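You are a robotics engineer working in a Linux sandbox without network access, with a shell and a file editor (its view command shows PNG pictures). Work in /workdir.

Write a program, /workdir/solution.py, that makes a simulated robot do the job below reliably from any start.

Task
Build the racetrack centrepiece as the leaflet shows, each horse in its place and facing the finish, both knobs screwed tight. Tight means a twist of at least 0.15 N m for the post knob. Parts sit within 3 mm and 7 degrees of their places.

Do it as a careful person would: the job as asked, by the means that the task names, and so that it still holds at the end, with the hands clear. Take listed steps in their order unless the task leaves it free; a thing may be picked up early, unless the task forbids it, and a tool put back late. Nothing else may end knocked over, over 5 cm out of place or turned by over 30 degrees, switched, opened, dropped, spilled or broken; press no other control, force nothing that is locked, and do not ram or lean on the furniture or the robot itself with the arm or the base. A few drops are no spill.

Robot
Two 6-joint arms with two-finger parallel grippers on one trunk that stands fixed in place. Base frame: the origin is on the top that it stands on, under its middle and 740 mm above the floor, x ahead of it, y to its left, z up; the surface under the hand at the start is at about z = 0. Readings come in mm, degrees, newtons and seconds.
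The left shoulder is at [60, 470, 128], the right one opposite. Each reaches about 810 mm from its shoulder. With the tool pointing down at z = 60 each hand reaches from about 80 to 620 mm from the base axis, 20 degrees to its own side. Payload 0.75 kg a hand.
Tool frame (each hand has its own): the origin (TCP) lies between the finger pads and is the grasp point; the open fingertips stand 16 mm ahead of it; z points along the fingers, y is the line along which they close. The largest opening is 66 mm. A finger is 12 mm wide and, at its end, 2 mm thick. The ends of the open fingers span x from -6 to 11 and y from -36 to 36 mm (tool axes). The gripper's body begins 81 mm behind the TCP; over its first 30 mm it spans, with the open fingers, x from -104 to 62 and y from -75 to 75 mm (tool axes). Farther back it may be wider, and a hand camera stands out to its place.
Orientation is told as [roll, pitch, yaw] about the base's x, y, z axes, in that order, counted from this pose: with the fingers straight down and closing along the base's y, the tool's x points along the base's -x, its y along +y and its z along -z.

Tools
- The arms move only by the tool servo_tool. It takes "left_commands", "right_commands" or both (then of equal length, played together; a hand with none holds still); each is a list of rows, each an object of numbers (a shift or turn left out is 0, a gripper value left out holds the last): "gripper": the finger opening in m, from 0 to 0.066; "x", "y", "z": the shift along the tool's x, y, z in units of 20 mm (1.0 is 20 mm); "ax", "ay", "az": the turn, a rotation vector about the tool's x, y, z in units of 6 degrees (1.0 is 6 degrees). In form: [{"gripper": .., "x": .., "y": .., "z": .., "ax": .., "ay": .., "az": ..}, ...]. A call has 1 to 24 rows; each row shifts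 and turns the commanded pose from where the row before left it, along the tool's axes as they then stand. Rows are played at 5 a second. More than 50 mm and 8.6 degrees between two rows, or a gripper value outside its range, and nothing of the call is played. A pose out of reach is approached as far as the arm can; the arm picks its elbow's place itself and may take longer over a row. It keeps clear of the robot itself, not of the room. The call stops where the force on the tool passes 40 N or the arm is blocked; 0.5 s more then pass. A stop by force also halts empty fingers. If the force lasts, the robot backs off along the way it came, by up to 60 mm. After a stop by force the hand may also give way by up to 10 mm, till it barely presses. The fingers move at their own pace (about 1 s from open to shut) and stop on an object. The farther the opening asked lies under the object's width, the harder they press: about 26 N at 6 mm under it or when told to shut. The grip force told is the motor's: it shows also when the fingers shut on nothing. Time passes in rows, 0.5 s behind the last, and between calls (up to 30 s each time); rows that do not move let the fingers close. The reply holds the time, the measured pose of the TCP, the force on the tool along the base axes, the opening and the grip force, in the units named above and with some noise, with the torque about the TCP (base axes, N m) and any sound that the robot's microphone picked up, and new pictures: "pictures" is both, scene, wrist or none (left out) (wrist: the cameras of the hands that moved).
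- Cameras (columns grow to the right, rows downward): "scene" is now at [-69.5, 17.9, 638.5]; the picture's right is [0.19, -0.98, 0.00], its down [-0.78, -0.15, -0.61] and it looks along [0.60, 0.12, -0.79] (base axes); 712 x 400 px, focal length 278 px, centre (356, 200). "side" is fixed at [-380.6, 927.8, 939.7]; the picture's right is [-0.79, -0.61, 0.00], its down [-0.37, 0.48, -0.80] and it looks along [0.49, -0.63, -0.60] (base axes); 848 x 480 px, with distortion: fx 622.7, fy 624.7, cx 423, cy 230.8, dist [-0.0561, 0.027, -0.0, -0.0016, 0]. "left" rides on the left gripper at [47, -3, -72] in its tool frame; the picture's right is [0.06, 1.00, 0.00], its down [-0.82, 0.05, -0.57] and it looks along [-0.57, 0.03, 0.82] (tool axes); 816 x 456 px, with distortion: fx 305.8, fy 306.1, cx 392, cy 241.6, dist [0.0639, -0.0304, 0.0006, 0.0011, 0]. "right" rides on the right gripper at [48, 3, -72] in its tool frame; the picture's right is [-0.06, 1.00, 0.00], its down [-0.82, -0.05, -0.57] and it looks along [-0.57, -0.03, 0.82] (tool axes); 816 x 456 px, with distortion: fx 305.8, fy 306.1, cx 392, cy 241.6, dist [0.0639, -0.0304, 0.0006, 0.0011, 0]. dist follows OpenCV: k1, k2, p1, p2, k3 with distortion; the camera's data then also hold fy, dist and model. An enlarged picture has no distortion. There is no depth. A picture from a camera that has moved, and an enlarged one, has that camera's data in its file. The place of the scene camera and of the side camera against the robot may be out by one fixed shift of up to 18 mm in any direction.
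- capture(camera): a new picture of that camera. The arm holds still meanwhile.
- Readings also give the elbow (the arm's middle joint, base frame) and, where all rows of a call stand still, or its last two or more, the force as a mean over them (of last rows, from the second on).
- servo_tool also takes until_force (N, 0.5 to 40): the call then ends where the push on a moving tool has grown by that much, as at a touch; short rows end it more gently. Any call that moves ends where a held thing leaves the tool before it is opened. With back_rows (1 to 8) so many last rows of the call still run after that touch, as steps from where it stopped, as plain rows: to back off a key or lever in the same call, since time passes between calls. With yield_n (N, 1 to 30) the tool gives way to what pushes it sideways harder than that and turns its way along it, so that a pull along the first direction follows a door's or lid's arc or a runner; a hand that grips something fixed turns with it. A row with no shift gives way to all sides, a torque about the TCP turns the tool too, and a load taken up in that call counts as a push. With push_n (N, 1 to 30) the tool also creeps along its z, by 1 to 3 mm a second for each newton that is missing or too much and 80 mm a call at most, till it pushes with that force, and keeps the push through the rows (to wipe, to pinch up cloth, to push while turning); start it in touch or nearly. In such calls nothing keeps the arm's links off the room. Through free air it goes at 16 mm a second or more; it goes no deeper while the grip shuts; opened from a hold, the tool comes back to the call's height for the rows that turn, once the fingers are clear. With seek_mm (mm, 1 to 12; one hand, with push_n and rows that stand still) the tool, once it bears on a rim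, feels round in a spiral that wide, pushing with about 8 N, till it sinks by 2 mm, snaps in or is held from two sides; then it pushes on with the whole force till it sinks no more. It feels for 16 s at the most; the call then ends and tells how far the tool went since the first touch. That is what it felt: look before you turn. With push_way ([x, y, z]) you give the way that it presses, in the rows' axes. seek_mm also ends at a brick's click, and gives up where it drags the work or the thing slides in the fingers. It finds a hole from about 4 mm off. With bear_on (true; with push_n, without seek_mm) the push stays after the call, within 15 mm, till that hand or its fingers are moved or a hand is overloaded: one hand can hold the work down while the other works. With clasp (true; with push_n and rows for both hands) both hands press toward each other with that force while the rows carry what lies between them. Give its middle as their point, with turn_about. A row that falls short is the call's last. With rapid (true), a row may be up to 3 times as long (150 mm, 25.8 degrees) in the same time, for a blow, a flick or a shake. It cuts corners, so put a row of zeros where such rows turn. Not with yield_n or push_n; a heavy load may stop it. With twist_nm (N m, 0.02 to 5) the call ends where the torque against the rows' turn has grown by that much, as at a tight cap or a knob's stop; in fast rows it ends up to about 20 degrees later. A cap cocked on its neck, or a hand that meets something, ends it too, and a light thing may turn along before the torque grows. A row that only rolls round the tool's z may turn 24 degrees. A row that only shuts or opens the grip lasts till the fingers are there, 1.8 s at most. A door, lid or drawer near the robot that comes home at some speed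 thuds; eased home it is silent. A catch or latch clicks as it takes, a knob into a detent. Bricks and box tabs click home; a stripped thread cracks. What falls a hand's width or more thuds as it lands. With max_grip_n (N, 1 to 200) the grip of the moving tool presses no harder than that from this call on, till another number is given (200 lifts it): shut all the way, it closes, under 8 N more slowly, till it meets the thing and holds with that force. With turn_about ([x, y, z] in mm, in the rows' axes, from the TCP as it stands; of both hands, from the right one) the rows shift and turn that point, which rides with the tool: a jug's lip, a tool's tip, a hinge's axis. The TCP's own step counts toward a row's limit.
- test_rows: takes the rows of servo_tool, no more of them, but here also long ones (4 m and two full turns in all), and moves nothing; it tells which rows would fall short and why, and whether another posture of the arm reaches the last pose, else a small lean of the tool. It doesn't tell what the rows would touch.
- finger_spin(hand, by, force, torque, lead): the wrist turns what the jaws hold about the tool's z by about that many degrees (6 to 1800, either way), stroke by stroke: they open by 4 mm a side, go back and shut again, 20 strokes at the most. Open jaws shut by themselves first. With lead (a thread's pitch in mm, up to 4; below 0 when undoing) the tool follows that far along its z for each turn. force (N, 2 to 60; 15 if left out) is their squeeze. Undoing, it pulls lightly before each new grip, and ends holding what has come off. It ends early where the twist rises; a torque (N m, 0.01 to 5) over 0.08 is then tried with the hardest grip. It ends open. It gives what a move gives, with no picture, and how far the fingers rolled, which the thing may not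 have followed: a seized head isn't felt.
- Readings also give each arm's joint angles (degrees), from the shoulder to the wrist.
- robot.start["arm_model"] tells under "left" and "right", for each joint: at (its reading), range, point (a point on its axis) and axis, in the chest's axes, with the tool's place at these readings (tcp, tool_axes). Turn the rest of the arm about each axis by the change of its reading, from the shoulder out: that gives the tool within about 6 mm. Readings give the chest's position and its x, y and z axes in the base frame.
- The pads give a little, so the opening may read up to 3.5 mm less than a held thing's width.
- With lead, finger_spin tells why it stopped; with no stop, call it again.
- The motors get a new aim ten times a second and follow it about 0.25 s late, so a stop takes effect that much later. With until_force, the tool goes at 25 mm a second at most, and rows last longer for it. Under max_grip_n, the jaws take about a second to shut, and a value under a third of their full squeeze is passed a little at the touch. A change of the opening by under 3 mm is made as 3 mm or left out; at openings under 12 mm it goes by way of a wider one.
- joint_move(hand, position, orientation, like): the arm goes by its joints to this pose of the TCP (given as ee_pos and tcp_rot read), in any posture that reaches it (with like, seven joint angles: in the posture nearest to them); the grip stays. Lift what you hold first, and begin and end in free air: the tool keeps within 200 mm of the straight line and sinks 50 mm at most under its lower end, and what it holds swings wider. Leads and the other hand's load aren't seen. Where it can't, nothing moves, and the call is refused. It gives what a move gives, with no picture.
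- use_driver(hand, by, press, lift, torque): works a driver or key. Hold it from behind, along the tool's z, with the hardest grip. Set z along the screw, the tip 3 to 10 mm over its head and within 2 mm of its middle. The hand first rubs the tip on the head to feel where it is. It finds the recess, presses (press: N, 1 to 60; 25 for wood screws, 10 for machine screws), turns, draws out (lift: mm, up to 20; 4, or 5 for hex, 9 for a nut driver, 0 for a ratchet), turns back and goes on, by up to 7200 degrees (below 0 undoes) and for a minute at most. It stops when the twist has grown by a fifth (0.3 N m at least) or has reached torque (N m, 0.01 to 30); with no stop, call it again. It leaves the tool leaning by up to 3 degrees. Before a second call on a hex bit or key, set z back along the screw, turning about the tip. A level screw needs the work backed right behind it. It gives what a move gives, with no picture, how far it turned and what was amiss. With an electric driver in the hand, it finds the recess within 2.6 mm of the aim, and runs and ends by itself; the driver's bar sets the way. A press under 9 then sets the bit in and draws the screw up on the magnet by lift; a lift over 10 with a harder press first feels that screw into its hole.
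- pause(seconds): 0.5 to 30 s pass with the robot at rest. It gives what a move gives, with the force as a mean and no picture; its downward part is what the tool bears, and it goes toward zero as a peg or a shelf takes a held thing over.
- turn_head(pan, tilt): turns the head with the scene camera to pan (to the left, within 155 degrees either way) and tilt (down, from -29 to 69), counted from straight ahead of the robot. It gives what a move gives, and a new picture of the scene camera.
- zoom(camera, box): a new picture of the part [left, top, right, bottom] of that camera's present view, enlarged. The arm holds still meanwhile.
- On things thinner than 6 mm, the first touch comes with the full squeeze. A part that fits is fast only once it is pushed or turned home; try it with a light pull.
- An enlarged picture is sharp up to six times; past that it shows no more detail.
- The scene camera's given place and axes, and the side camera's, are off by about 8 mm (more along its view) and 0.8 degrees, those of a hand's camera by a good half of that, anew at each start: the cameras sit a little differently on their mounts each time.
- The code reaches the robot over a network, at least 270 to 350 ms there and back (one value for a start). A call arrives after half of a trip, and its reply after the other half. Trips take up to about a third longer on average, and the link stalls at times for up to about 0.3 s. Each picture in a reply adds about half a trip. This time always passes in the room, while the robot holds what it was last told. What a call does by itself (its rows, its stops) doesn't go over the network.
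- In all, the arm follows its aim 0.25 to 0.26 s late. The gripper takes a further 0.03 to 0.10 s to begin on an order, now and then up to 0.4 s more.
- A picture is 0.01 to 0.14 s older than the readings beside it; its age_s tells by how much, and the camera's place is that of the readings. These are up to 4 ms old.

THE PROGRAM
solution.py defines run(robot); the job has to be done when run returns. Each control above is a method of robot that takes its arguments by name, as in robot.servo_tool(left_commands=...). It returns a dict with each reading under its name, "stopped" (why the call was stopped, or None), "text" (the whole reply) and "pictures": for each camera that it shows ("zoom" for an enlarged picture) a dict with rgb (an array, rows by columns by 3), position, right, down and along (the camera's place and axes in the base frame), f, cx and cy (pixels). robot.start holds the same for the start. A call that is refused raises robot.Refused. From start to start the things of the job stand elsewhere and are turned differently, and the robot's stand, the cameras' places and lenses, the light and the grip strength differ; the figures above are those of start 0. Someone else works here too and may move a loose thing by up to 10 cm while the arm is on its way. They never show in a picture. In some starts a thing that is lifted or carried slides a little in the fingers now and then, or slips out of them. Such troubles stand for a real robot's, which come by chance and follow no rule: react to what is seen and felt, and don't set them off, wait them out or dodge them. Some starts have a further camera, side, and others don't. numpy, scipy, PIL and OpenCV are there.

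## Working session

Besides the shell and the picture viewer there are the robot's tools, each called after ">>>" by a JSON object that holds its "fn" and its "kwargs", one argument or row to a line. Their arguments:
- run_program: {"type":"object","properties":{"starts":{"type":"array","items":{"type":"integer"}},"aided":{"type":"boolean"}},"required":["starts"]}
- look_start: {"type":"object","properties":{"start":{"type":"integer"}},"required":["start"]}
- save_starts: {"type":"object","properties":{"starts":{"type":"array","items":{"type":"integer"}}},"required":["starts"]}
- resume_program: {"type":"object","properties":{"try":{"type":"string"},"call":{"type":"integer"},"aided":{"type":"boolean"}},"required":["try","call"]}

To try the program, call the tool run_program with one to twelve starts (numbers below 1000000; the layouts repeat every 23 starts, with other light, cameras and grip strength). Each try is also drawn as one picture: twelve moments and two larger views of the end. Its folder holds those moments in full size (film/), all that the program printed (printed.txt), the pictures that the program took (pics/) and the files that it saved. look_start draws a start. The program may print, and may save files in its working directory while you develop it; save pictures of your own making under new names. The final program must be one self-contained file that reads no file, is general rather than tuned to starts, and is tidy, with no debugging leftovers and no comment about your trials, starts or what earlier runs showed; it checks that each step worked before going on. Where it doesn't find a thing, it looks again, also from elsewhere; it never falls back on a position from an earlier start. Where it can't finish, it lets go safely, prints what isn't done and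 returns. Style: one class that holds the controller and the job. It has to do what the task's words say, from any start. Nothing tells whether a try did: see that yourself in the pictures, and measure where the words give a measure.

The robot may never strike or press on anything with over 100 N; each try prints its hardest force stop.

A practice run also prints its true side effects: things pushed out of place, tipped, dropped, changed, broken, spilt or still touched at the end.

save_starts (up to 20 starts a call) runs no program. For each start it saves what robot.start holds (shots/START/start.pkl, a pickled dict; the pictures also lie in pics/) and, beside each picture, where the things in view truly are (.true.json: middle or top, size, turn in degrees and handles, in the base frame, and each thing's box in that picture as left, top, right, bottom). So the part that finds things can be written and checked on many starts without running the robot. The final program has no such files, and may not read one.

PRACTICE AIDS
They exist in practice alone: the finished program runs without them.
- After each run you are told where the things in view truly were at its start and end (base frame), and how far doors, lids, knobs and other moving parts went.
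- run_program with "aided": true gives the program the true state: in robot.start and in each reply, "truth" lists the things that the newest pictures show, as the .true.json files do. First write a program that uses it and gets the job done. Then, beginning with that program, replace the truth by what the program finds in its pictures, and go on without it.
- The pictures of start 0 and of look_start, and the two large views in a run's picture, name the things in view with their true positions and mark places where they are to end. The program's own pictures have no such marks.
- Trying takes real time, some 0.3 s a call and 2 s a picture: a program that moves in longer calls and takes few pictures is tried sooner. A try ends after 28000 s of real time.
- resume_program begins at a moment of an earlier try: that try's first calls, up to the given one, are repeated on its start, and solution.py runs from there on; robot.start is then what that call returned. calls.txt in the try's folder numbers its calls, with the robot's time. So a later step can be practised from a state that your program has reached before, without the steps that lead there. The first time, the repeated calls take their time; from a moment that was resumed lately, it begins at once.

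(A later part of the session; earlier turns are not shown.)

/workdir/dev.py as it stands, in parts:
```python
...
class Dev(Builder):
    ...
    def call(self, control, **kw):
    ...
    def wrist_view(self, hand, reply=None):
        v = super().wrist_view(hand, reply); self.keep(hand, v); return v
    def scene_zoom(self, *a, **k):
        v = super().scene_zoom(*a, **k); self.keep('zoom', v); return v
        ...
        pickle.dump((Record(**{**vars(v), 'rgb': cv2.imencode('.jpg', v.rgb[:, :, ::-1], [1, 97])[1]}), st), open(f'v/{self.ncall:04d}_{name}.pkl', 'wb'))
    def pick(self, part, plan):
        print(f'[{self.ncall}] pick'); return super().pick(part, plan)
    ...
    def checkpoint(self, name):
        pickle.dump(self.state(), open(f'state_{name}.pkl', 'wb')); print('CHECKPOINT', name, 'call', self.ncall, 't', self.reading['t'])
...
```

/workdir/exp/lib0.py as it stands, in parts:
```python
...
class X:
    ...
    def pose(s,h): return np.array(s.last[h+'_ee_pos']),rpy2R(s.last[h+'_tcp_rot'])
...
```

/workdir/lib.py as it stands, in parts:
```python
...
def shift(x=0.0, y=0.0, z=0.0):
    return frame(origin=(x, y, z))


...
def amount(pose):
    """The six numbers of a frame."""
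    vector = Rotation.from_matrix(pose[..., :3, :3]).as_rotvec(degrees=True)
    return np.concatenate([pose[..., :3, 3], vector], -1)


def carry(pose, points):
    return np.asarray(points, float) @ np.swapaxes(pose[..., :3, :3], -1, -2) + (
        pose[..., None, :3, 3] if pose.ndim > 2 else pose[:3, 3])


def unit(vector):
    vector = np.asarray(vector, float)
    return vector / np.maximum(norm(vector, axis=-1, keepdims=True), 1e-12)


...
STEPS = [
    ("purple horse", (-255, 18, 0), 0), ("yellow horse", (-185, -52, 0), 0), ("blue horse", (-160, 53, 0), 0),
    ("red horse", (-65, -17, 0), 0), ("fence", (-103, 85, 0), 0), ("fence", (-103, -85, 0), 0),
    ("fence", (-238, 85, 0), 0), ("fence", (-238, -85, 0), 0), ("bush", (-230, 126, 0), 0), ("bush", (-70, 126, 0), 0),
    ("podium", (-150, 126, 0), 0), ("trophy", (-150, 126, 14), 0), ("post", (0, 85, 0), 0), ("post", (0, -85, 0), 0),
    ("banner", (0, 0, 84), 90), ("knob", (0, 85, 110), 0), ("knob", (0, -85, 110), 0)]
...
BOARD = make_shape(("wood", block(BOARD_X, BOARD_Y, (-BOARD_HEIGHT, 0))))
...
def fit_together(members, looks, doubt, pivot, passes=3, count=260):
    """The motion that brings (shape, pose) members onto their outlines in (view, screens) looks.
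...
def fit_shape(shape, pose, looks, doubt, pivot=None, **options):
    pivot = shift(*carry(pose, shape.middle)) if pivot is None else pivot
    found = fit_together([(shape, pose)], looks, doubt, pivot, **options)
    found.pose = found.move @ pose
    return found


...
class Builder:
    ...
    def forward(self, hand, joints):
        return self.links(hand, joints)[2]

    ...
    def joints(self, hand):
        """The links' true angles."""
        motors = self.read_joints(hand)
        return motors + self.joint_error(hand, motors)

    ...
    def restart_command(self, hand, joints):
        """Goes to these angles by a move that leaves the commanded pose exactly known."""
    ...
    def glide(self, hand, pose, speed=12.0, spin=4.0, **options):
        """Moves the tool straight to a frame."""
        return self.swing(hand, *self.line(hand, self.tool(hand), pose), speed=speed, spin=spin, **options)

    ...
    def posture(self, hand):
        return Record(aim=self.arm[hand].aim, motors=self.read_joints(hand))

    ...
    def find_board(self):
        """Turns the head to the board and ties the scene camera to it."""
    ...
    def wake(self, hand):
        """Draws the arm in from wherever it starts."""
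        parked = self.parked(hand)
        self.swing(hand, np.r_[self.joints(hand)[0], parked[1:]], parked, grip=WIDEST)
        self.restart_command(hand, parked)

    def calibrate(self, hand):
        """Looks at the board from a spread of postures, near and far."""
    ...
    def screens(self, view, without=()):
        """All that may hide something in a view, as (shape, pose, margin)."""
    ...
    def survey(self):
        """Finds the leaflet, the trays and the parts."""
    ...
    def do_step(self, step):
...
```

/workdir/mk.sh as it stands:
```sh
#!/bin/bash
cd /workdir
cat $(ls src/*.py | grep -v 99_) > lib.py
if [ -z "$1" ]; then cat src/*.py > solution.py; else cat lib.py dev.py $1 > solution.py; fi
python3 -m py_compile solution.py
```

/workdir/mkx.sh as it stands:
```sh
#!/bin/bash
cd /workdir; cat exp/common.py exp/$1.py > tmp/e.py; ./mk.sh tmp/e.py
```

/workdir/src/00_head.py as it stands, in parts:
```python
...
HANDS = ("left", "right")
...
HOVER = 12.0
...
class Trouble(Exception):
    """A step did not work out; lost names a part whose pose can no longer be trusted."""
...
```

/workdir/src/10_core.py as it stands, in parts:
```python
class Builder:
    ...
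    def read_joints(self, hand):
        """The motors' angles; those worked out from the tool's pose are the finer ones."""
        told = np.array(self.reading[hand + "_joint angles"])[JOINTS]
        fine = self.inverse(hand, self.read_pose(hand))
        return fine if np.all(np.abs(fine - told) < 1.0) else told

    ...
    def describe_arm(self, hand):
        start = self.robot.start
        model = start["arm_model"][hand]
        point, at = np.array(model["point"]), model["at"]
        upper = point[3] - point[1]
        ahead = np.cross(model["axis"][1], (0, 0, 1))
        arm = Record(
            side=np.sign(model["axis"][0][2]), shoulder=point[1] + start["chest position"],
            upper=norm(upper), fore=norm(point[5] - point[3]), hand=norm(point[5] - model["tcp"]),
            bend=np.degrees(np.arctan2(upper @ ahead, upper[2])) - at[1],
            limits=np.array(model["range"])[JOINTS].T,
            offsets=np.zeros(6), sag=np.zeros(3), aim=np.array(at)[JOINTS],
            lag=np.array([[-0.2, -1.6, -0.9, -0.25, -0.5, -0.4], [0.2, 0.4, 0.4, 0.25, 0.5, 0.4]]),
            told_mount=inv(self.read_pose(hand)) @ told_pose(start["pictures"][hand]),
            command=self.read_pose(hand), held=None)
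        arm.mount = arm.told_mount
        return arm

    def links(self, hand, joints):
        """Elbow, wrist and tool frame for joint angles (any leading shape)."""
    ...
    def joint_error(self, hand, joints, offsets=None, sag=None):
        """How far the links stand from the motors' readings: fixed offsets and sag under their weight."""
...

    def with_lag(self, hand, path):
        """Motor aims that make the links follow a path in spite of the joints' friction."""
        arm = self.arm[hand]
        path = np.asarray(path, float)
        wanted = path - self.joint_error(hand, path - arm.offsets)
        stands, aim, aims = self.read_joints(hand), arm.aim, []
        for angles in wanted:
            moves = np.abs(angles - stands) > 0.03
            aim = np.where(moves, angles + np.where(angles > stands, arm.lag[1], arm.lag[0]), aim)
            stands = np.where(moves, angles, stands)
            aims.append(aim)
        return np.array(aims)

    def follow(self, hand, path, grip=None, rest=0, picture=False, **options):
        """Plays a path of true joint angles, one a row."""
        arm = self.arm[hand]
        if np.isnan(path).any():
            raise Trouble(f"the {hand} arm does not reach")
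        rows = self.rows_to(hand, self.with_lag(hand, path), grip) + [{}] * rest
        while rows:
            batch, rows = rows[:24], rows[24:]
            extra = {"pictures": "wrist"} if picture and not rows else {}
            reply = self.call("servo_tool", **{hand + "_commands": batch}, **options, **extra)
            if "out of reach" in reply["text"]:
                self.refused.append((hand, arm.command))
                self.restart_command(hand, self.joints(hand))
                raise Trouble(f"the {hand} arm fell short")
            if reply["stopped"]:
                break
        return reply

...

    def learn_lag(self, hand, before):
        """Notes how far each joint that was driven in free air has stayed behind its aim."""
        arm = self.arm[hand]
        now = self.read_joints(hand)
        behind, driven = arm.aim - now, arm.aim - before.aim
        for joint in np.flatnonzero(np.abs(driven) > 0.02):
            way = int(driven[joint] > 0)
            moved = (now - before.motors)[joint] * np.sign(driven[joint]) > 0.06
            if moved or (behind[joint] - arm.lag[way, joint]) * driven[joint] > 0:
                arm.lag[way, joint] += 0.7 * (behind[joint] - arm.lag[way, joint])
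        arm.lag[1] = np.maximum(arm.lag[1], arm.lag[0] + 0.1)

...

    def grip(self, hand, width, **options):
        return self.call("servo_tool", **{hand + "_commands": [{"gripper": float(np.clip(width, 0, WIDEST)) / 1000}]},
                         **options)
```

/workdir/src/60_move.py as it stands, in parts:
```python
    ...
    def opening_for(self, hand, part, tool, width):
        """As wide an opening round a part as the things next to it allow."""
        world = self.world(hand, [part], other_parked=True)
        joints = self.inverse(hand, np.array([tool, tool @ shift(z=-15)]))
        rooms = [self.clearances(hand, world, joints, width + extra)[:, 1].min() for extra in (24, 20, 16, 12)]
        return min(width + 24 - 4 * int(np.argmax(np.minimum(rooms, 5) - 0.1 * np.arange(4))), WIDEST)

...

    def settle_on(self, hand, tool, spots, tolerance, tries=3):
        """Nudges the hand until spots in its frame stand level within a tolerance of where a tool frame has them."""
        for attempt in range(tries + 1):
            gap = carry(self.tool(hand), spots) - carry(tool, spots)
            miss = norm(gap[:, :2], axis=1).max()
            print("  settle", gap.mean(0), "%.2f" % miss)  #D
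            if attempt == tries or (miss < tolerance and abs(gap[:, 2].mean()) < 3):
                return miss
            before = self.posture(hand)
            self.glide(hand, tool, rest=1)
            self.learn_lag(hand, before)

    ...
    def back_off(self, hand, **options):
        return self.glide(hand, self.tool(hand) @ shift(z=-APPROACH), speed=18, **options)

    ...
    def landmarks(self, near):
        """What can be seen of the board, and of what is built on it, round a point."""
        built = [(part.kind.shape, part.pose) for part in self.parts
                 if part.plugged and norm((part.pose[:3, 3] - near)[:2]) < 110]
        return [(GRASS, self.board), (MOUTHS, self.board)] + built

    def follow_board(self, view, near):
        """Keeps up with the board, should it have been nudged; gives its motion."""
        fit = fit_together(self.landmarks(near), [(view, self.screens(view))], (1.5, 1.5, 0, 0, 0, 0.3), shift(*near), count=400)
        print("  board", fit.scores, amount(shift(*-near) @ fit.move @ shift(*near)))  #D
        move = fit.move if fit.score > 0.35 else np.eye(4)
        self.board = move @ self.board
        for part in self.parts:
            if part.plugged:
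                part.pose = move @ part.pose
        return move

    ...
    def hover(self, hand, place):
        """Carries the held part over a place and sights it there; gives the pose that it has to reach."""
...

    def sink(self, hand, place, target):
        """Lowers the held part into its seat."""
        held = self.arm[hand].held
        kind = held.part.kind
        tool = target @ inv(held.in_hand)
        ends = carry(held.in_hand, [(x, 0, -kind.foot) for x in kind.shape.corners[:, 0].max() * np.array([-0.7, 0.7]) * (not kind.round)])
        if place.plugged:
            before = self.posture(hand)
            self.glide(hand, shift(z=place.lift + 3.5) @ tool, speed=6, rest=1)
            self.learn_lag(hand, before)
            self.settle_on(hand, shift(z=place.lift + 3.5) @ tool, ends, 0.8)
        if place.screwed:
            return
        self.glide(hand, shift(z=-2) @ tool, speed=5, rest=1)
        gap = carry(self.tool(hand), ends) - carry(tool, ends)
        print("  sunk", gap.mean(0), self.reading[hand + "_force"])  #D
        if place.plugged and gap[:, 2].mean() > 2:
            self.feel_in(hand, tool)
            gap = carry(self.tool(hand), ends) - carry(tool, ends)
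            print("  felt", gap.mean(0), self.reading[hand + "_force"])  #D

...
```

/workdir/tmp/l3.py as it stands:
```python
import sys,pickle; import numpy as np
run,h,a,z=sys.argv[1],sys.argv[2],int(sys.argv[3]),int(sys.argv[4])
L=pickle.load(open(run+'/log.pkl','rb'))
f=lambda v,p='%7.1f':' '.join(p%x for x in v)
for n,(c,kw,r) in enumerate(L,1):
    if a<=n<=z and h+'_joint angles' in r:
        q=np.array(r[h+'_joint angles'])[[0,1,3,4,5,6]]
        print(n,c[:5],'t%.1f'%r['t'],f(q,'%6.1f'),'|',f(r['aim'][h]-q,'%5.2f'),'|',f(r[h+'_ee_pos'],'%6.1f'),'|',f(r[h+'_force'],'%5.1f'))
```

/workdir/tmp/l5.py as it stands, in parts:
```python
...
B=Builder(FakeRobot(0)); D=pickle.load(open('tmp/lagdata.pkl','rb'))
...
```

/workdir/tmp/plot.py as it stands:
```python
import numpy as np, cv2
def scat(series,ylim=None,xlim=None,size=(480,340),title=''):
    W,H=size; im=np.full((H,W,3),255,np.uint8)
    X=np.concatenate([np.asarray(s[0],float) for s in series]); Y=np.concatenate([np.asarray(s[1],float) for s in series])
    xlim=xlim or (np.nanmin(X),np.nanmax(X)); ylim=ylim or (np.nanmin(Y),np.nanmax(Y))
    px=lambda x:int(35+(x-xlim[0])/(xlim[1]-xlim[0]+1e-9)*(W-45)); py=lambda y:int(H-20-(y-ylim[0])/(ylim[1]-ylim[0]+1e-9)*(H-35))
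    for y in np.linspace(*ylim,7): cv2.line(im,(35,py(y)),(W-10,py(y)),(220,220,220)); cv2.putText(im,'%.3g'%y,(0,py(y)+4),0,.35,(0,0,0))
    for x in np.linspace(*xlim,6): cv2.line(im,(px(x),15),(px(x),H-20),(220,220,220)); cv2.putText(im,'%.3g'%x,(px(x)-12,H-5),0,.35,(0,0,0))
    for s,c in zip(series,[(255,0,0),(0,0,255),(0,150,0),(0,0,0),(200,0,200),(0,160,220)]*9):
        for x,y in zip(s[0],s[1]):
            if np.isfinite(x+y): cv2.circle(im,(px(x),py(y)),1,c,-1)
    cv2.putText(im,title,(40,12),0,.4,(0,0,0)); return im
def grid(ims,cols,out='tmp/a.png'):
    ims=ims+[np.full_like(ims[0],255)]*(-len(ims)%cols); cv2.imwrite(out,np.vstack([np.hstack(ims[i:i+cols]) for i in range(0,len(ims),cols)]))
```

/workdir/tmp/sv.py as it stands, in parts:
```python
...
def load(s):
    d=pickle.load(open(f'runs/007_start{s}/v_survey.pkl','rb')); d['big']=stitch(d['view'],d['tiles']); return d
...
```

View /workdir/tmp/a.png

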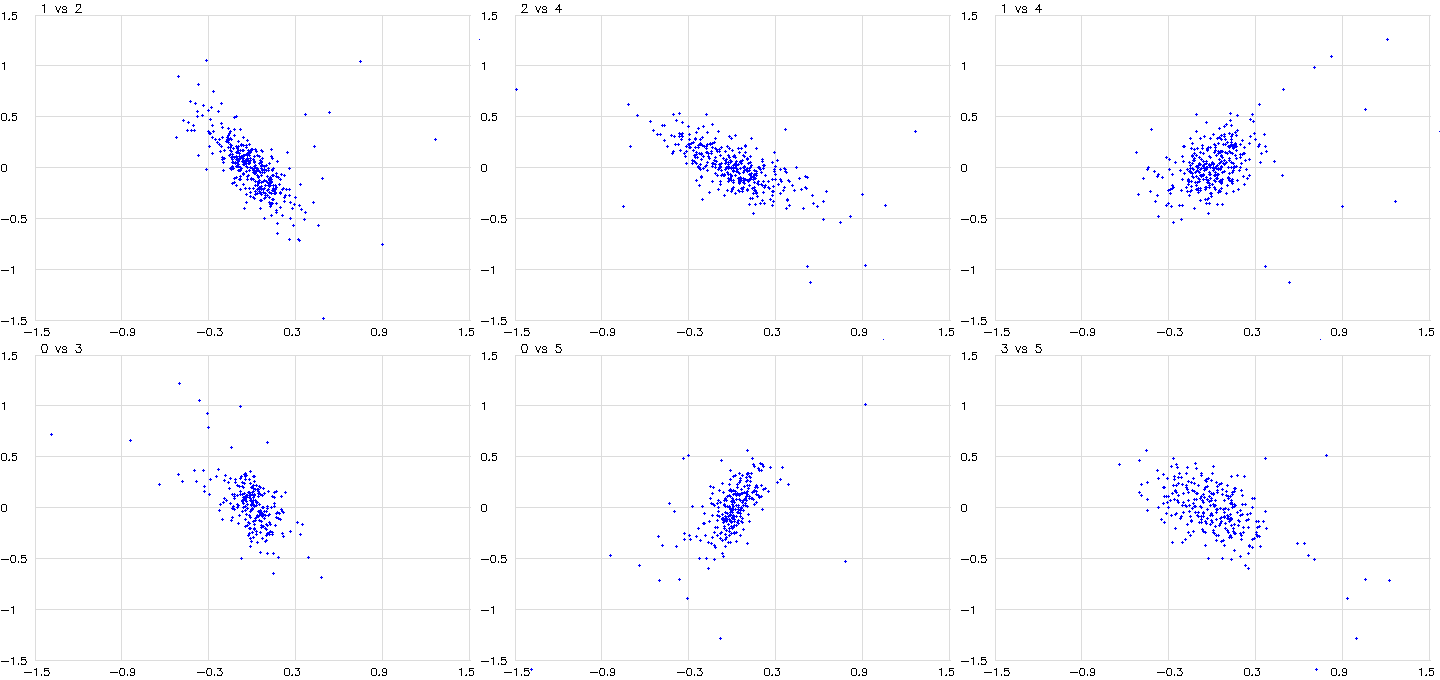

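```bash
cd /workdir; sed -i '/^ims=/,$d' tmp/l5.py; cat >> tmp/l5.py <<'E'
C=[]
for d,r in zip(D,R):
    if np.isfinite(r).all():
        a=B.forward(d[1],d[3]); b=B.forward(d[1],d[3]-r); e=amount(inv(a)@b); C.append((d[0],d[1],d[2],e,np.r_[a[:3,:3]@e[:3],a[:3,:3]@e[3:]],r))
E=np.array([c[3] for c in C]); print(len(C),'tool mad',1.48*np.median(np.abs(E),0)); E=np.array([c[4] for c in C]); print('base mad',1.48*np.median(np.abs(E),0))
for c in C[:40]: print(c[0],c[1][0],c[2],c[4].round(2),c[5].round(2))
E
python3 tmp/l5.py | tail -42
```

```text
221 tool mad [0.86 0.77 0.77 0.18 0.16 0.17]
base mad [0.78 0.69 0.84 0.17 0.18 0.15]
runs/007_start23 l 10 [ 0.37  0.9  -0.1   0.24 -0.19  0.  ] [-0.01  0.07 -0.03  0.35 -0.05 -0.14]
runs/007_start23 l 11 [ 0.04 -0.06 -0.48  0.2   0.05  0.12] [-0.04 -0.09  0.07  0.1  -0.05 -0.23]
runs/007_start23 l 12 [-0.14 -1.01 -0.04  0.02  0.01 -0.17] [-0.13 -0.15  0.17  0.01 -0.04  0.03]
runs/007_start23 l 14 [-1.13  0.05 -0.88 -0.12  0.37  0.24] [-0.01  0.   -0.12 -0.33 -0.   -0.15]
runs/007_start23 l 15 [ 0.26  0.44  0.05  0.07 -0.07  0.17] [-0.01  0.04 -0.03  0.2  -0.01 -0.26]
runs/007_start23 r 21 [ 0.3   0.9   0.52 -0.07 -0.24 -0.05] [-0.12 -0.16  0.34  0.25 -0.14 -0.19]
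runs/007_start23 r 24 [-0.52  0.64 -0.41  0.15  0.07 -0.02] [-0.05 -0.03 -0.07 -0.12  0.2  -0.05]
runs/007_start24 l 10 [ 0.03  0.72 -0.04  0.17 -0.17  0.12] [-0.05  0.12 -0.12  0.3   0.07 -0.26]
runs/007_start24 l 11 [-0.32 -0.49 -0.1   0.23  0.04  0.06] [-0.14 -0.09  0.14  0.13 -0.11 -0.3 ]
runs/007_start24 l 12 [ 0.93  0.37  0.54 -0.15 -0.05  0.05] [ 0.22  0.06  0.05 -0.05  0.05  0.18]
runs/007_start24 l 14 [ 0.24 -1.11 -0.02 -0.17  0.15  0.05] [ 0.03 -0.15  0.22 -0.26  0.02  0.08]
runs/007_start24 l 15 [-0.62  0.18  0.35 -0.09  0.02  0.31] [-0.13  0.15 -0.08  0.13 -0.03 -0.51]
runs/007_start24 r 18 [-0.46 -0.25 -0.61  0.01 -0.18 -0.2 ] [-0.12  0.13 -0.36  0.28  0.3  -0.39]
runs/007_start24 r 19 [-0.09 -0.8  -0.99 -0.26 -0.18  0.16] [-0.05  0.03 -0.18  0.28  0.02  0.09]
runs/007_start24 r 21 [ 0.13  0.04 -0.15 -0.04 -0.02 -0.05] [ 0.   -0.04  0.04  0.03 -0.02 -0.05]
runs/007_start24 r 24 [ 1.25  0.24 -0.27  0.02 -0.11 -0.25] [ 0.05 -0.13  0.1   0.2   0.08 -0.27]
runs/007_start25 l 10 [-0.32 -0.3  -0.23 -0.02  0.08 -0.02] [-0.02 -0.05  0.03 -0.08 -0.01  0.01]
runs/007_start25 l 11 [-0.6  -0.47  0.04  0.15 -0.04  0.24] [-0.12  0.05 -0.04  0.09  0.08 -0.37]
runs/007_start25 l 12 [ 0.15  0.03 -0.57 -0.05 -0.07  0.02] [ 0.    0.02 -0.14  0.03  0.2  -0.02]
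runs/007_start25 l 13 [-0.67  0.39  0.03 -0.12  0.23 -0.13] [ 0.03  0.22 -0.29 -0.23  0.2   0.12]
runs/007_start25 l 14 [-0.9  -0.3  -1.55  0.05  0.3  -0.02] [-0.02 -0.14 -0.   -0.3  -0.01  0.11]
runs/007_start25 r 19 [ 0.45 -0.52 -0.35 -0.22  0.06 -0.01] [ 0.04 -0.1   0.15  0.18 -0.23 -0.13]
runs/007_start25 r 20 [ 0.04 -0.5  -1.24 -0.09  0.03 -0.1 ] [ 0.03  0.02 -0.27  0.02  0.17  0.02]
runs/007_start25 r 21 [ 0.12 -0.42 -0.85 -0.02 -0.23  0.01] [-0.07  0.09 -0.26  0.21  0.28 -0.07]
runs/007_start25 r 22 [-0.68 -0.84 -0.71 -0.07 -0.13 -0.07] [-0.08  0.17 -0.45  0.16  0.2  -0.25]
runs/007_start25 r 24 [-0.75 -0.47 -0.01  0.02  0.15 -0.08] [-0.01  0.12 -0.12 -0.1  -0.06 -0.08]
runs/007_start26 l 10 [ 0.81  0.22 -0.25  0.14  0.08  0.06] [ 0.07 -0.17  0.2   0.12 -0.16 -0.11]
runs/007_start26 l 13 [-0.85 -0.15 -2.28 -0.21  0.12  0.1 ] [-0.02 -0.04 -0.34 -0.15  0.44 -0.28]
runs/007_start26 l 14 [-0.49  0.   -0.26 -0.16  0.18  0.18] [ 0.01  0.03 -0.04 -0.22 -0.01 -0.09]
runs/007_start26 l 15 [-0.85 -0.7   0.13  0.07 -0.02 -0.09] [-0.33  0.02  0.02  0.2  -0.08 -0.32]
runs/007_start26 r 20 [ 0.81 -1.22 -0.07 -0.26 -0.07 -0.  ] [ 0.08  0.02 -0.    0.19 -0.22 -0.03]
runs/007_start27 l 10 [ 1.06  0.07 -0.34 -0.01 -0.21  0.04] [ 0.04 -0.04 -0.    0.16  0.16  0.02]
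runs/007_start27 l 11 [ 0.08 -0.34 -0.62  0.07  0.02  0.08] [-0.03 -0.11  0.08  0.03  0.01 -0.11]
runs/007_start27 l 12 [ 0.16 -0.05  0.63  0.01 -0.23 -0.29] [-0.09  0.08  0.01  0.2   0.03  0.16]
runs/007_start27 l 13 [-0.73  0.45 -1.26  0.15  0.09 -0.18] [-0.05  0.05 -0.32 -0.03  0.15  0.08]
runs/007_start27 l 14 [-0.01 -0.13  0.59  0.01  0.2  -0.22] [ 0.1  -0.    0.18 -0.46 -0.17  0.56]
runs/007_start27 r 19 [ 0.69 -0.14  0.54  0.06 -0.1   0.07] [ 0.07  0.01  0.08 -0.   -0.03  0.14]
runs/007_start27 r 20 [ 0.59 -0.19 -0.98  0.13 -0.04 -0.02] [ 0.08  0.04 -0.25 -0.04  0.28  0.21]
runs/007_start27 r 21 [ 0.13  0.86 -0.43  0.01 -0.02  0.06] [-0.05 -0.16  0.12  0.01  0.05  0.01]
runs/007_start27 r 22 [-0.97  1.19 -0.45  0.14  0.12  0.06] [-0.1  -0.09  0.11 -0.16  0.04 -0.04]
```

```bash
cd /workdir; for s in 0 4; do python3 tmp/l3.py runs/010_start$s right 73 103 | awk 'NR%2==1'; done; python3 - <<'E'
import pickle
L=pickle.load(open('/workdir/runs/010_start0/log.pkl','rb'))
print(L[88][2]['text']); print(L[88][1])
E
```

```text
73 servo t124.0   60.9   41.1   50.5   -0.5   85.9    1.7 |  0.04 -1.48 -0.79  0.04 -0.05  0.11 |  329.5   10.2  107.4 |  -3.6  -5.5  -3.2
75 servo t127.7   61.0   41.7   50.4   -0.5   85.7    1.8 | -0.06 -2.08 -0.69  0.04  0.15  0.01 |  329.3   11.9  101.9 |   0.2   0.1  -1.6
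77 servo t131.8   61.0   40.9   50.0   -0.5   86.1    1.8 | -0.06 -1.28 -0.29  0.04 -0.25  0.01 |  328.9   12.2  111.9 |  -1.1  -1.4   0.3
79 servo t135.5   61.0   41.9   49.5   -0.5   86.0    1.8 | -0.06 -2.28  0.21  0.04 -0.15  0.01 |  329.8   13.2  104.8 |   5.1   9.2   2.2
81 servo t139.6   61.0   40.9   50.3   -0.4   85.7    1.8 | -0.06 -1.28 -0.59 -0.06  0.15  0.01 |  328.7   11.9  110.0 |  -0.2   0.5   0.7
83 servo t143.3   60.9   40.9   50.0   -0.4   86.1    1.7 |  0.04 -1.28 -0.29 -0.06 -0.25  0.11 |  329.8   11.5  111.4 |  -1.3  -2.5  -0.3
85 servo t147.5   60.9   41.2   49.6   -0.6   86.1    1.6 |  0.04 -1.58  0.11  0.14 -0.25  0.21 |  331.0   12.0  110.4 |   2.4   3.0   1.2
87 servo t151.2   60.9   41.6   49.2   -0.5   86.2    1.8 |  0.04 -1.98  0.51  0.04 -0.35  0.01 |  330.8   14.0  109.4 |   0.1  -0.6  -1.1
89 servo t155.1   60.8   41.2   50.1   -0.6   85.6    1.4 |  0.14 -0.38 -0.09  0.14  0.25  0.41 |  331.4   12.2  108.3 |   1.3   2.1   2.5
91 servo t159.0   60.8   41.1   50.2   -0.6   85.6    1.5 |  0.14 -0.28 -0.19  0.14  0.25  0.31 |  331.3   11.6  108.2 |  -0.2  -0.6   0.6
93 servo t162.7   60.8   41.0   50.4   -0.6   85.7    1.5 |  0.14 -0.18 -0.39  0.14  0.15  0.31 |  330.7   11.0  108.1 |  -0.2  -2.0   1.7
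95 servo t166.6   60.8   41.0   50.5   -0.5   85.7    1.5 |  0.14 -0.18 -0.49  0.04  0.15  0.31 |  330.9   10.3  107.7 |   1.7   2.3   1.4
97 servo t170.5   60.7   40.9   50.7   -0.4   85.3    1.4 |  0.24 -0.08 -0.69 -0.06  0.55  0.41 |  331.2   11.5  108.2 |  -0.2  -0.4   1.7
99 servo t174.4   60.7   41.0   50.4   -0.5   85.5    1.4 |  0.24 -0.18 -0.39  0.04  0.35  0.41 |  331.5   11.1  108.8 |  -1.0  -0.9   1.4
101 servo t178.2   60.8   40.9   50.6   -0.5   85.1    1.6 |  0.14 -0.08 -0.59  0.04  0.75  0.21 |  331.0   12.3  108.8 |   0.9   1.5   1.8
103 servo t182.1   60.8   40.8   50.9   -0.4   85.1    1.5 |  0.14  0.02 -0.89 -0.06  0.75  0.31 |  330.8   11.2  108.4 |   1.3  -0.2  -0.1
73 servo t127.1   58.4   27.4   73.3    0.6   79.0   -2.5 |  0.04 -1.37 -0.09  0.01 -0.39 -0.04 |  313.0  -54.3  111.5 |  -0.8  -0.2   0.0
75 servo t130.8   58.4   28.3   73.1    0.6   78.9   -2.6 |  0.04 -2.27  0.11  0.01 -0.29  0.06 |  313.9  -53.7  104.9 |   1.7   3.8  -0.9
77 servo t134.9   58.3   27.5   73.1    0.5   79.0   -2.5 |  0.14 -1.47  0.11  0.11 -0.39 -0.04 |  314.5  -54.1  111.6 |   0.9   2.1   0.4
79 servo t138.7   58.4   28.2   73.2    0.5   79.0   -2.7 |  0.04 -2.17  0.01  0.11 -0.39  0.16 |  314.1  -55.0  104.8 |   1.7   1.7  -1.7
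81 servo t142.8   58.5   27.5   73.1    0.6   79.0   -2.8 | -0.06 -1.47  0.11  0.01 -0.39  0.26 |  313.3  -53.4  112.0 |   1.6   4.1   1.1
83 servo t146.5   58.5   27.5   73.4    0.6   78.9   -2.5 | -0.06 -1.47 -0.19  0.01 -0.29 -0.04 |  312.5  -53.8  110.5 |  -0.1  -0.6  -1.3
85 servo t150.7   58.5   27.4   73.5    0.7   78.9   -2.5 | -0.06 -1.37 -0.29 -0.09 -0.29 -0.04 |  311.9  -54.0  110.7 |  -3.2  -3.9  -2.4
87 servo t154.4   58.5   28.2   73.3    0.4   79.0   -2.5 | -0.06 -2.17 -0.09  0.21 -0.39 -0.04 |  312.9  -54.3  104.5 |  -0.1   0.6  -2.4
89 servo t158.4   58.4   27.6   73.3    0.5   78.7   -2.8 |  0.04 -0.37  0.21  0.11 -0.09  0.26 |  314.5  -53.5  110.2 |  -0.7  -0.2   1.1
91 servo t162.3   58.3   27.6   73.1    0.4   78.9   -2.9 |  0.14 -0.37  0.41  0.21 -0.29  0.36 |  315.4  -54.1  110.5 |  -0.4  -0.1   0.7
93 servo t166.0   58.4   27.5   73.5    0.3   78.7   -2.9 |  0.04 -0.27  0.01  0.31 -0.09  0.36 |  314.6  -54.6  109.9 |  -0.8  -0.8   0.6
95 servo t170.0   58.3   27.5   73.1    0.3   79.0   -2.8 |  0.14 -0.27  0.41  0.31 -0.39  0.26 |  315.3  -54.1  111.6 |   0.6  -0.3   1.1
97 servo t174.0   58.4   27.5   73.2    0.3   78.6   -2.8 |  0.04 -0.27  0.31  0.31  0.01  0.26 |  315.1  -53.6  111.3 |  -0.5   0.6   1.5
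99 servo t177.9   58.3   27.6   73.3    0.4   78.8   -3.0 |  0.14 -0.37  0.21  0.21 -0.19  0.46 |  314.7  -54.2  109.9 |   0.7   0.1   1.8
101 servo t181.9   58.4   27.7   73.3    0.3   79.0   -2.8 |  0.04 -0.47  0.21  0.31 -0.39  0.26 |  314.1  -54.9  109.2 |  -1.9  -2.9  -0.2
103 servo t185.9   58.4   27.4   73.4    0.4   78.7   -3.0 |  0.04 -0.17  0.11  0.21 -0.09  0.46 |  314.4  -54.2  111.1 |  -0.1   0.7   2.2
t: 155.1
left_ee_pos: [329.2, 470.5, 299.7]
left_tcp_rot: [-0.1, -10.0, 0.0]
left_force: [-1.0, -0.5, 0.9]
left_torque: [-0.02, 0.03, 0.03]
left_gripper_width: 65.9
left_finger_force: 0.0
left_joint angles: [-0.2, -22.1, 0.0, 98.9, 0.1, 93.2, -0.2]
left_elbow: [3.1, 470.2, 428.0]
right_ee_pos: [331.4, 12.2, 108.3]
right_tcp_rot: [-0.5, -3.2, 59.5]
right_force: [1.3, 2.1, 2.5]
right_torque: [0.0, -0.06, 0.02]
right_gripper_width: 65.9
right_finger_force: 0.1
right_joint angles: [60.8, 41.2, 0.0, 50.1, -0.6, 85.6, 1.4]
right_elbow: [177.9, -257.9, 313.9]
right joints allow a turn about the tool's z of: [170.0, -170.0]
chest position: [0.0, -0.0, 128.0]
chest axes: [[1.0, 0.0, 0.0], [0.0, 1.0, 0.0], [0.0, 0.0, 1.0]]
head pan, tilt: [5.7, 58.0]
{'right_commands': [{'x': -0.40035456254057494, 'y': -0.6061097746096209, 'z': -1.9868408273109501, 'ax': 0.037118888436850024, 'ay': -0.9030429209037338, 'az': 0.026623940502187107}, {'x': -0.5877587998072997, 'y': -0.6123645251053915, 'z': -1.9377147853426642, 'ax': 0.0371188884368498, 'ay': -0.9030429209037338, 'az': 0.02662394050218692}, {'x': -2.842170943040401e-15, 'y': -5.684341886080802e-15, 'z': 0.0, 'ax': -5.112972052098143e-16, 'ay': 6.499149237663639e-16, 'az': 3.437739755511674e-16}, {'x': 0.3527149000546473, 'y': 0.2547640989076996, 'z': 0.8997389718700533, 'ax': -0.061310245414582666, 'ay': 0.45237510876366244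, 'az': 0.017475395497517046}, {'x': 0.25421987169663113, 'y': 0.18444037045178446, 'z': 0.6746809691665299, 'ax': -0.041508467629435795, 'ay': 0.3398238604492881, 'az': 0.013863267883325626}, {'x': 0.206011478837614, 'y': 0.14955518099274343, 'z': 0.5616221030654607, 'ax': -0.0316608558084347, 'ay': 0.28351113971113523, 'az': 0.012092512084221062}, {'x': 0.16073869800839305, 'y': 0.1169286066428441, 'z': 0.44892976924138067, 'ax': -0.02341236819376666, 'ay': 0.22700529619533014, 'az': 0.010051800300856796}, {'x': 0.07813201267811251, 'y': 0.05746497425342909, 'z': 0.22466072010303223, 'ax': -0.011068009320722785, 'ay': 0.11356411441656401, 'az': 0.00515845629670766}, {'x': 0.03850593992815306, 'y': 0.028485988779840453, 'z': 0.11237322386630381, 'ax': -0.005374523580956132, 'ay': 0.05679680268250136, 'az': 0.002613160234741738}]}
```

```bash
cd /workdir
python3 - <<'E'
import re
p='src/10_core.py'; s=open(p).read()
s=s.replace('''            lag=np.array([[-0.2, -1.6, -0.9, -0.25, -0.5, -0.4], [0.2, 0.4, 0.4, 0.25, 0.5, 0.4]]),
''','')
a=s.index('    def with_lag('); z=s.index('    def follow(')
s=s[:a]+'''    def friction(self, hand, joints):
        """How far the aims have to lead the motors to bear the arm's weight, and how much more to move them."""
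        arm = self.arm[hand]
        elbow, wrist, tool = self.links(hand, joints)
        out = unit((wrist - arm.shoulder) * (1, 1, 0))
        levers = np.array([elbow - arm.shoulder, wrist - elbow, tool[:3, 3] - wrist]) @ out / 300
        load = np.array([0, levers @ (1, 0.75, 0.3), levers @ (0, 0.32, 0.15), 0, 0.35 * levers[2], 0])
        return -load, np.array([0.17, 0.33 + 0.6 * abs(load[1]), 0.41, 0.22, 0.21, 0.22])

    def with_lag(self, hand, path):
        """Motor aims that make the links follow a path in spite of friction; the first only takes up the slack."""
        path = np.asarray(path, float)
        wanted = path - self.joint_error(hand, path - self.arm[hand].offsets)
        stands = self.read_joints(hand)
        weight, drag = self.friction(hand, stands)
        way = np.zeros(6)
        aims = [stands + weight + 0.8 * drag * np.clip((wanted[0] - stands) / 0.1, -1, 1)]
        for angles in wanted:
            moves = np.abs(angles - stands) > 0.06
            way = np.where(moves, np.sign(angles - stands), way)
            stands = np.where(moves | (way * (angles - stands) > 0), angles, stands)
            weight, drag = self.friction(hand, stands)
            aims.append(stands + weight + way * drag)
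        return np.array(aims)

'''+s[z:]
a=s.index('    def learn_lag('); z=s.index('    def grip(')
s=s[:a]+s[z:]
open(p,'w').write(s)
E
grep -n "learn_lag\|posture(\|\.lag" src/*.py
```

```text
src/60_move.py:34:            before = self.posture(hand)
src/60_move.py:36:            self.learn_lag(hand, before)
src/60_move.py:53:        before = self.posture(hand)
src/60_move.py:60:        self.learn_lag(hand, before)
src/60_move.py:148:            before = self.posture(hand)
src/60_move.py:150:            self.learn_lag(hand, before)
```

```bash
cd /workdir; python3 - <<'E'
p='src/60_move.py'; s=open(p).read()
a=s.index('    def settle_on('); z=s.index('    def pick(')
s=s[:a]+'''    def settle_on(self, hand, tool, spots, tolerance, tries):
        """Nudges the hand sideways until spots in its frame stand within a tolerance of where a tool frame has them."""
        for attempt in range(tries + 1):
            gap = carry(self.tool(hand), spots) - carry(tool, spots)
            miss, height = norm(gap[:, :2], axis=1).max(), gap[:, 2].mean()
            print("  settle", gap.mean(0), "%.2f" % miss)  #D
            if attempt == tries or (miss < tolerance and abs(height) < 2.5):
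                return
            self.glide(hand, shift(z=height * (abs(height) < 2.5)) @ tool, rest=1)

'''+s[z:]
s=s.replace('''        before = self.posture(hand)
        above =''','''        above =''').replace('''        self.learn_lag(hand, before)
        self.settle_on(hand, tool, [(0, 0, 12)], 1.8, 2)''','''        self.settle_on(hand, tool, [(0, 0, 12)], 2.0, 2)''')
s=s.replace('''        fit = fit_together(self.landmarks(near), [(view, self.screens(view))], (1.5, 1.5, 0, 0, 0, 0.3), shift(*near), count=400)
''','''        looks = [(view, self.screens(view))]
        fit = max((fit_together(self.landmarks(near), looks, (slack, slack, 0, 0, 0, slack / 5), shift(*near), 4, 400)
                   for slack in (1.5, 5)), key=lambda fit: fit.score)
''')
a=s.index('    def sink('); 
s=s[:a]+'''    def height_over(self, hand, target):
        """How far the held part stands above a pose."""
        return (self.tool(hand) @ self.arm[hand].held.in_hand - target)[2, 3]

    def press(self, hand, newtons, **options):
        """Lets the hand creep down until it bears with a force, and takes up the commanded pose again."""
        down = self.tool(hand)[:3, :3].T @ (0, 0, -1)
        reply = self.call("servo_tool", **{hand + "_commands": [{}] * 2}, push_n=newtons, push_way=down.tolist(), **options)
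        if not reply["stopped"]:
            self.restart_command(hand, self.joints(hand))

    def sink(self, hand, place, target):
        """Lowers the held part into its seat, feeling for it if the part lands on the rim; tells whether it is in."""
        held = self.arm[hand].held
        kind, tool = held.part.kind, target @ inv(held.in_hand)
        if place.plugged:
            span = kind.shape.corners[:, 0].max() * 0.7 * (not kind.round)
            above = shift(z=place.lift + 4) @ tool
            self.glide(hand, above, speed=5, rest=1)
            self.settle_on(hand, above, carry(held.in_hand, [(-span, 0, -kind.foot), (span, 0, -kind.foot)]), 1.2, 2)
            self.glide(hand, shift(z=place.lift - 7) @ tool, speed=4, rest=1)
            print("  dip", (self.tool(hand) - tool)[:3, 3], self.reading[hand + "_force"])  #D
            if place.screwed:
                return True
            if self.height_over(hand, target) > place.lift - 3:
                self.press(hand, 6, seek_mm=4)
                print("  SEEK", (self.tool(hand) - tool)[:3, 3], self.reading[hand + "_force"], self.reading["stopped"])  #D
                if self.height_over(hand, target) > place.lift - 3:
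                    return False
        if self.height_over(hand, target) > 1:
            self.glide(hand, shift(z=-1 - self.height_over(hand, target)) @ self.tool(hand), speed=6, rest=1)
        print("  sunk", (self.tool(hand) - tool)[:3, 3], self.reading[hand + "_force"])  #D
        if self.height_over(hand, target) > 3:
            self.press(hand, 8)
            print("  PRESS", (self.tool(hand) - tool)[:3, 3], self.reading[hand + "_force"])  #D
        return self.height_over(hand, target) < max(place.lift / 2, 3)

    def put(self, hand, place):
        """Sets the held part at a place and checks that it sits there."""
        arm = self.arm[hand]
        part, width = arm.held.part, arm.held.width
        for _ in range(4):
            target, error = self.hover(hand, place)
            if self.sink(hand, place, target):
                break
            self.glide(hand, shift(z=place.lift + HOVER - self.height_over(hand, target)) @ self.tool(hand))
        else:
            raise Trouble(f"the {part.name} does not go in")
        if place.screwed:
            self.screw(hand, target)
        self.grip(hand, self.opening_for(hand, part, self.tool(hand), width) - 4)
        arm.held, part.pose = None, inv(error) @ target
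        wrist = self.wrist_view(hand, self.back_off(hand, rest=1, picture=True))
        wrist.pose = inv(error) @ wrist.pose
        views = [wrist, self.scene_zoom(carry(part.pose, part.kind.shape.corners))]
        if place.plugged:
            moved = self.follow_board(views[1], part.pose[:3, 3])
            part.pose = moved @ part.pose
        fit = fit_shape(part.kind.shape, part.pose, [(view, self.screens(view, [part])) for view in views], (1.5, 1.5, 2, 2, 2, 1.5), passes=4)
        off = amount(inv(part.pose) @ fit.pose)
        print("  put", fit.scores, off)  #D
        if fit.score < 0.4 or (place.plugged and (norm(off[:3]) > 3 or norm(off[3:5]) > 6)):
            raise Trouble(f"the {part.name} does not sit", lost=part)
        part.plugged = place.plugged

    def screw(self, hand, target):
        raise KeyboardInterrupt  #D
'''
open(p,'w').write(s)
E
cat > exp/e9.py <<'E'
START=int(os.getcwd().split('start')[-1])
def main(b):
    for h in HANDS: b.wake(h)
    b.find_board()
    for h in HANDS: b.calibrate(h)
    print('board',amount(b.board),len(b.sightings))
    b.survey(); b.checkpoint('survey'); print([p.name for p in b.parts if p.pose is None])
    n=0
    try:
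        for step in (STEPS[12:] if START>=23 else STEPS):
            b.do_step(step); n+=1; b.checkpoint(f's{n}')
    except KeyboardInterrupt: b.checkpoint('knob')
    except Trouble as e: print('FAIL',e); print('FAIL',e,file=OUT)
    print('steps',n,'t',b.reading['t'],file=OUT)
E
./mkx.sh e9; grep -n "def run" -A8 dev.py | head -3
```

```text
51:def run(robot):
52-    global OUT
53-    OUT = sys.stdout; sys.stdout = open('log.txt', 'w', buffering=1)
```

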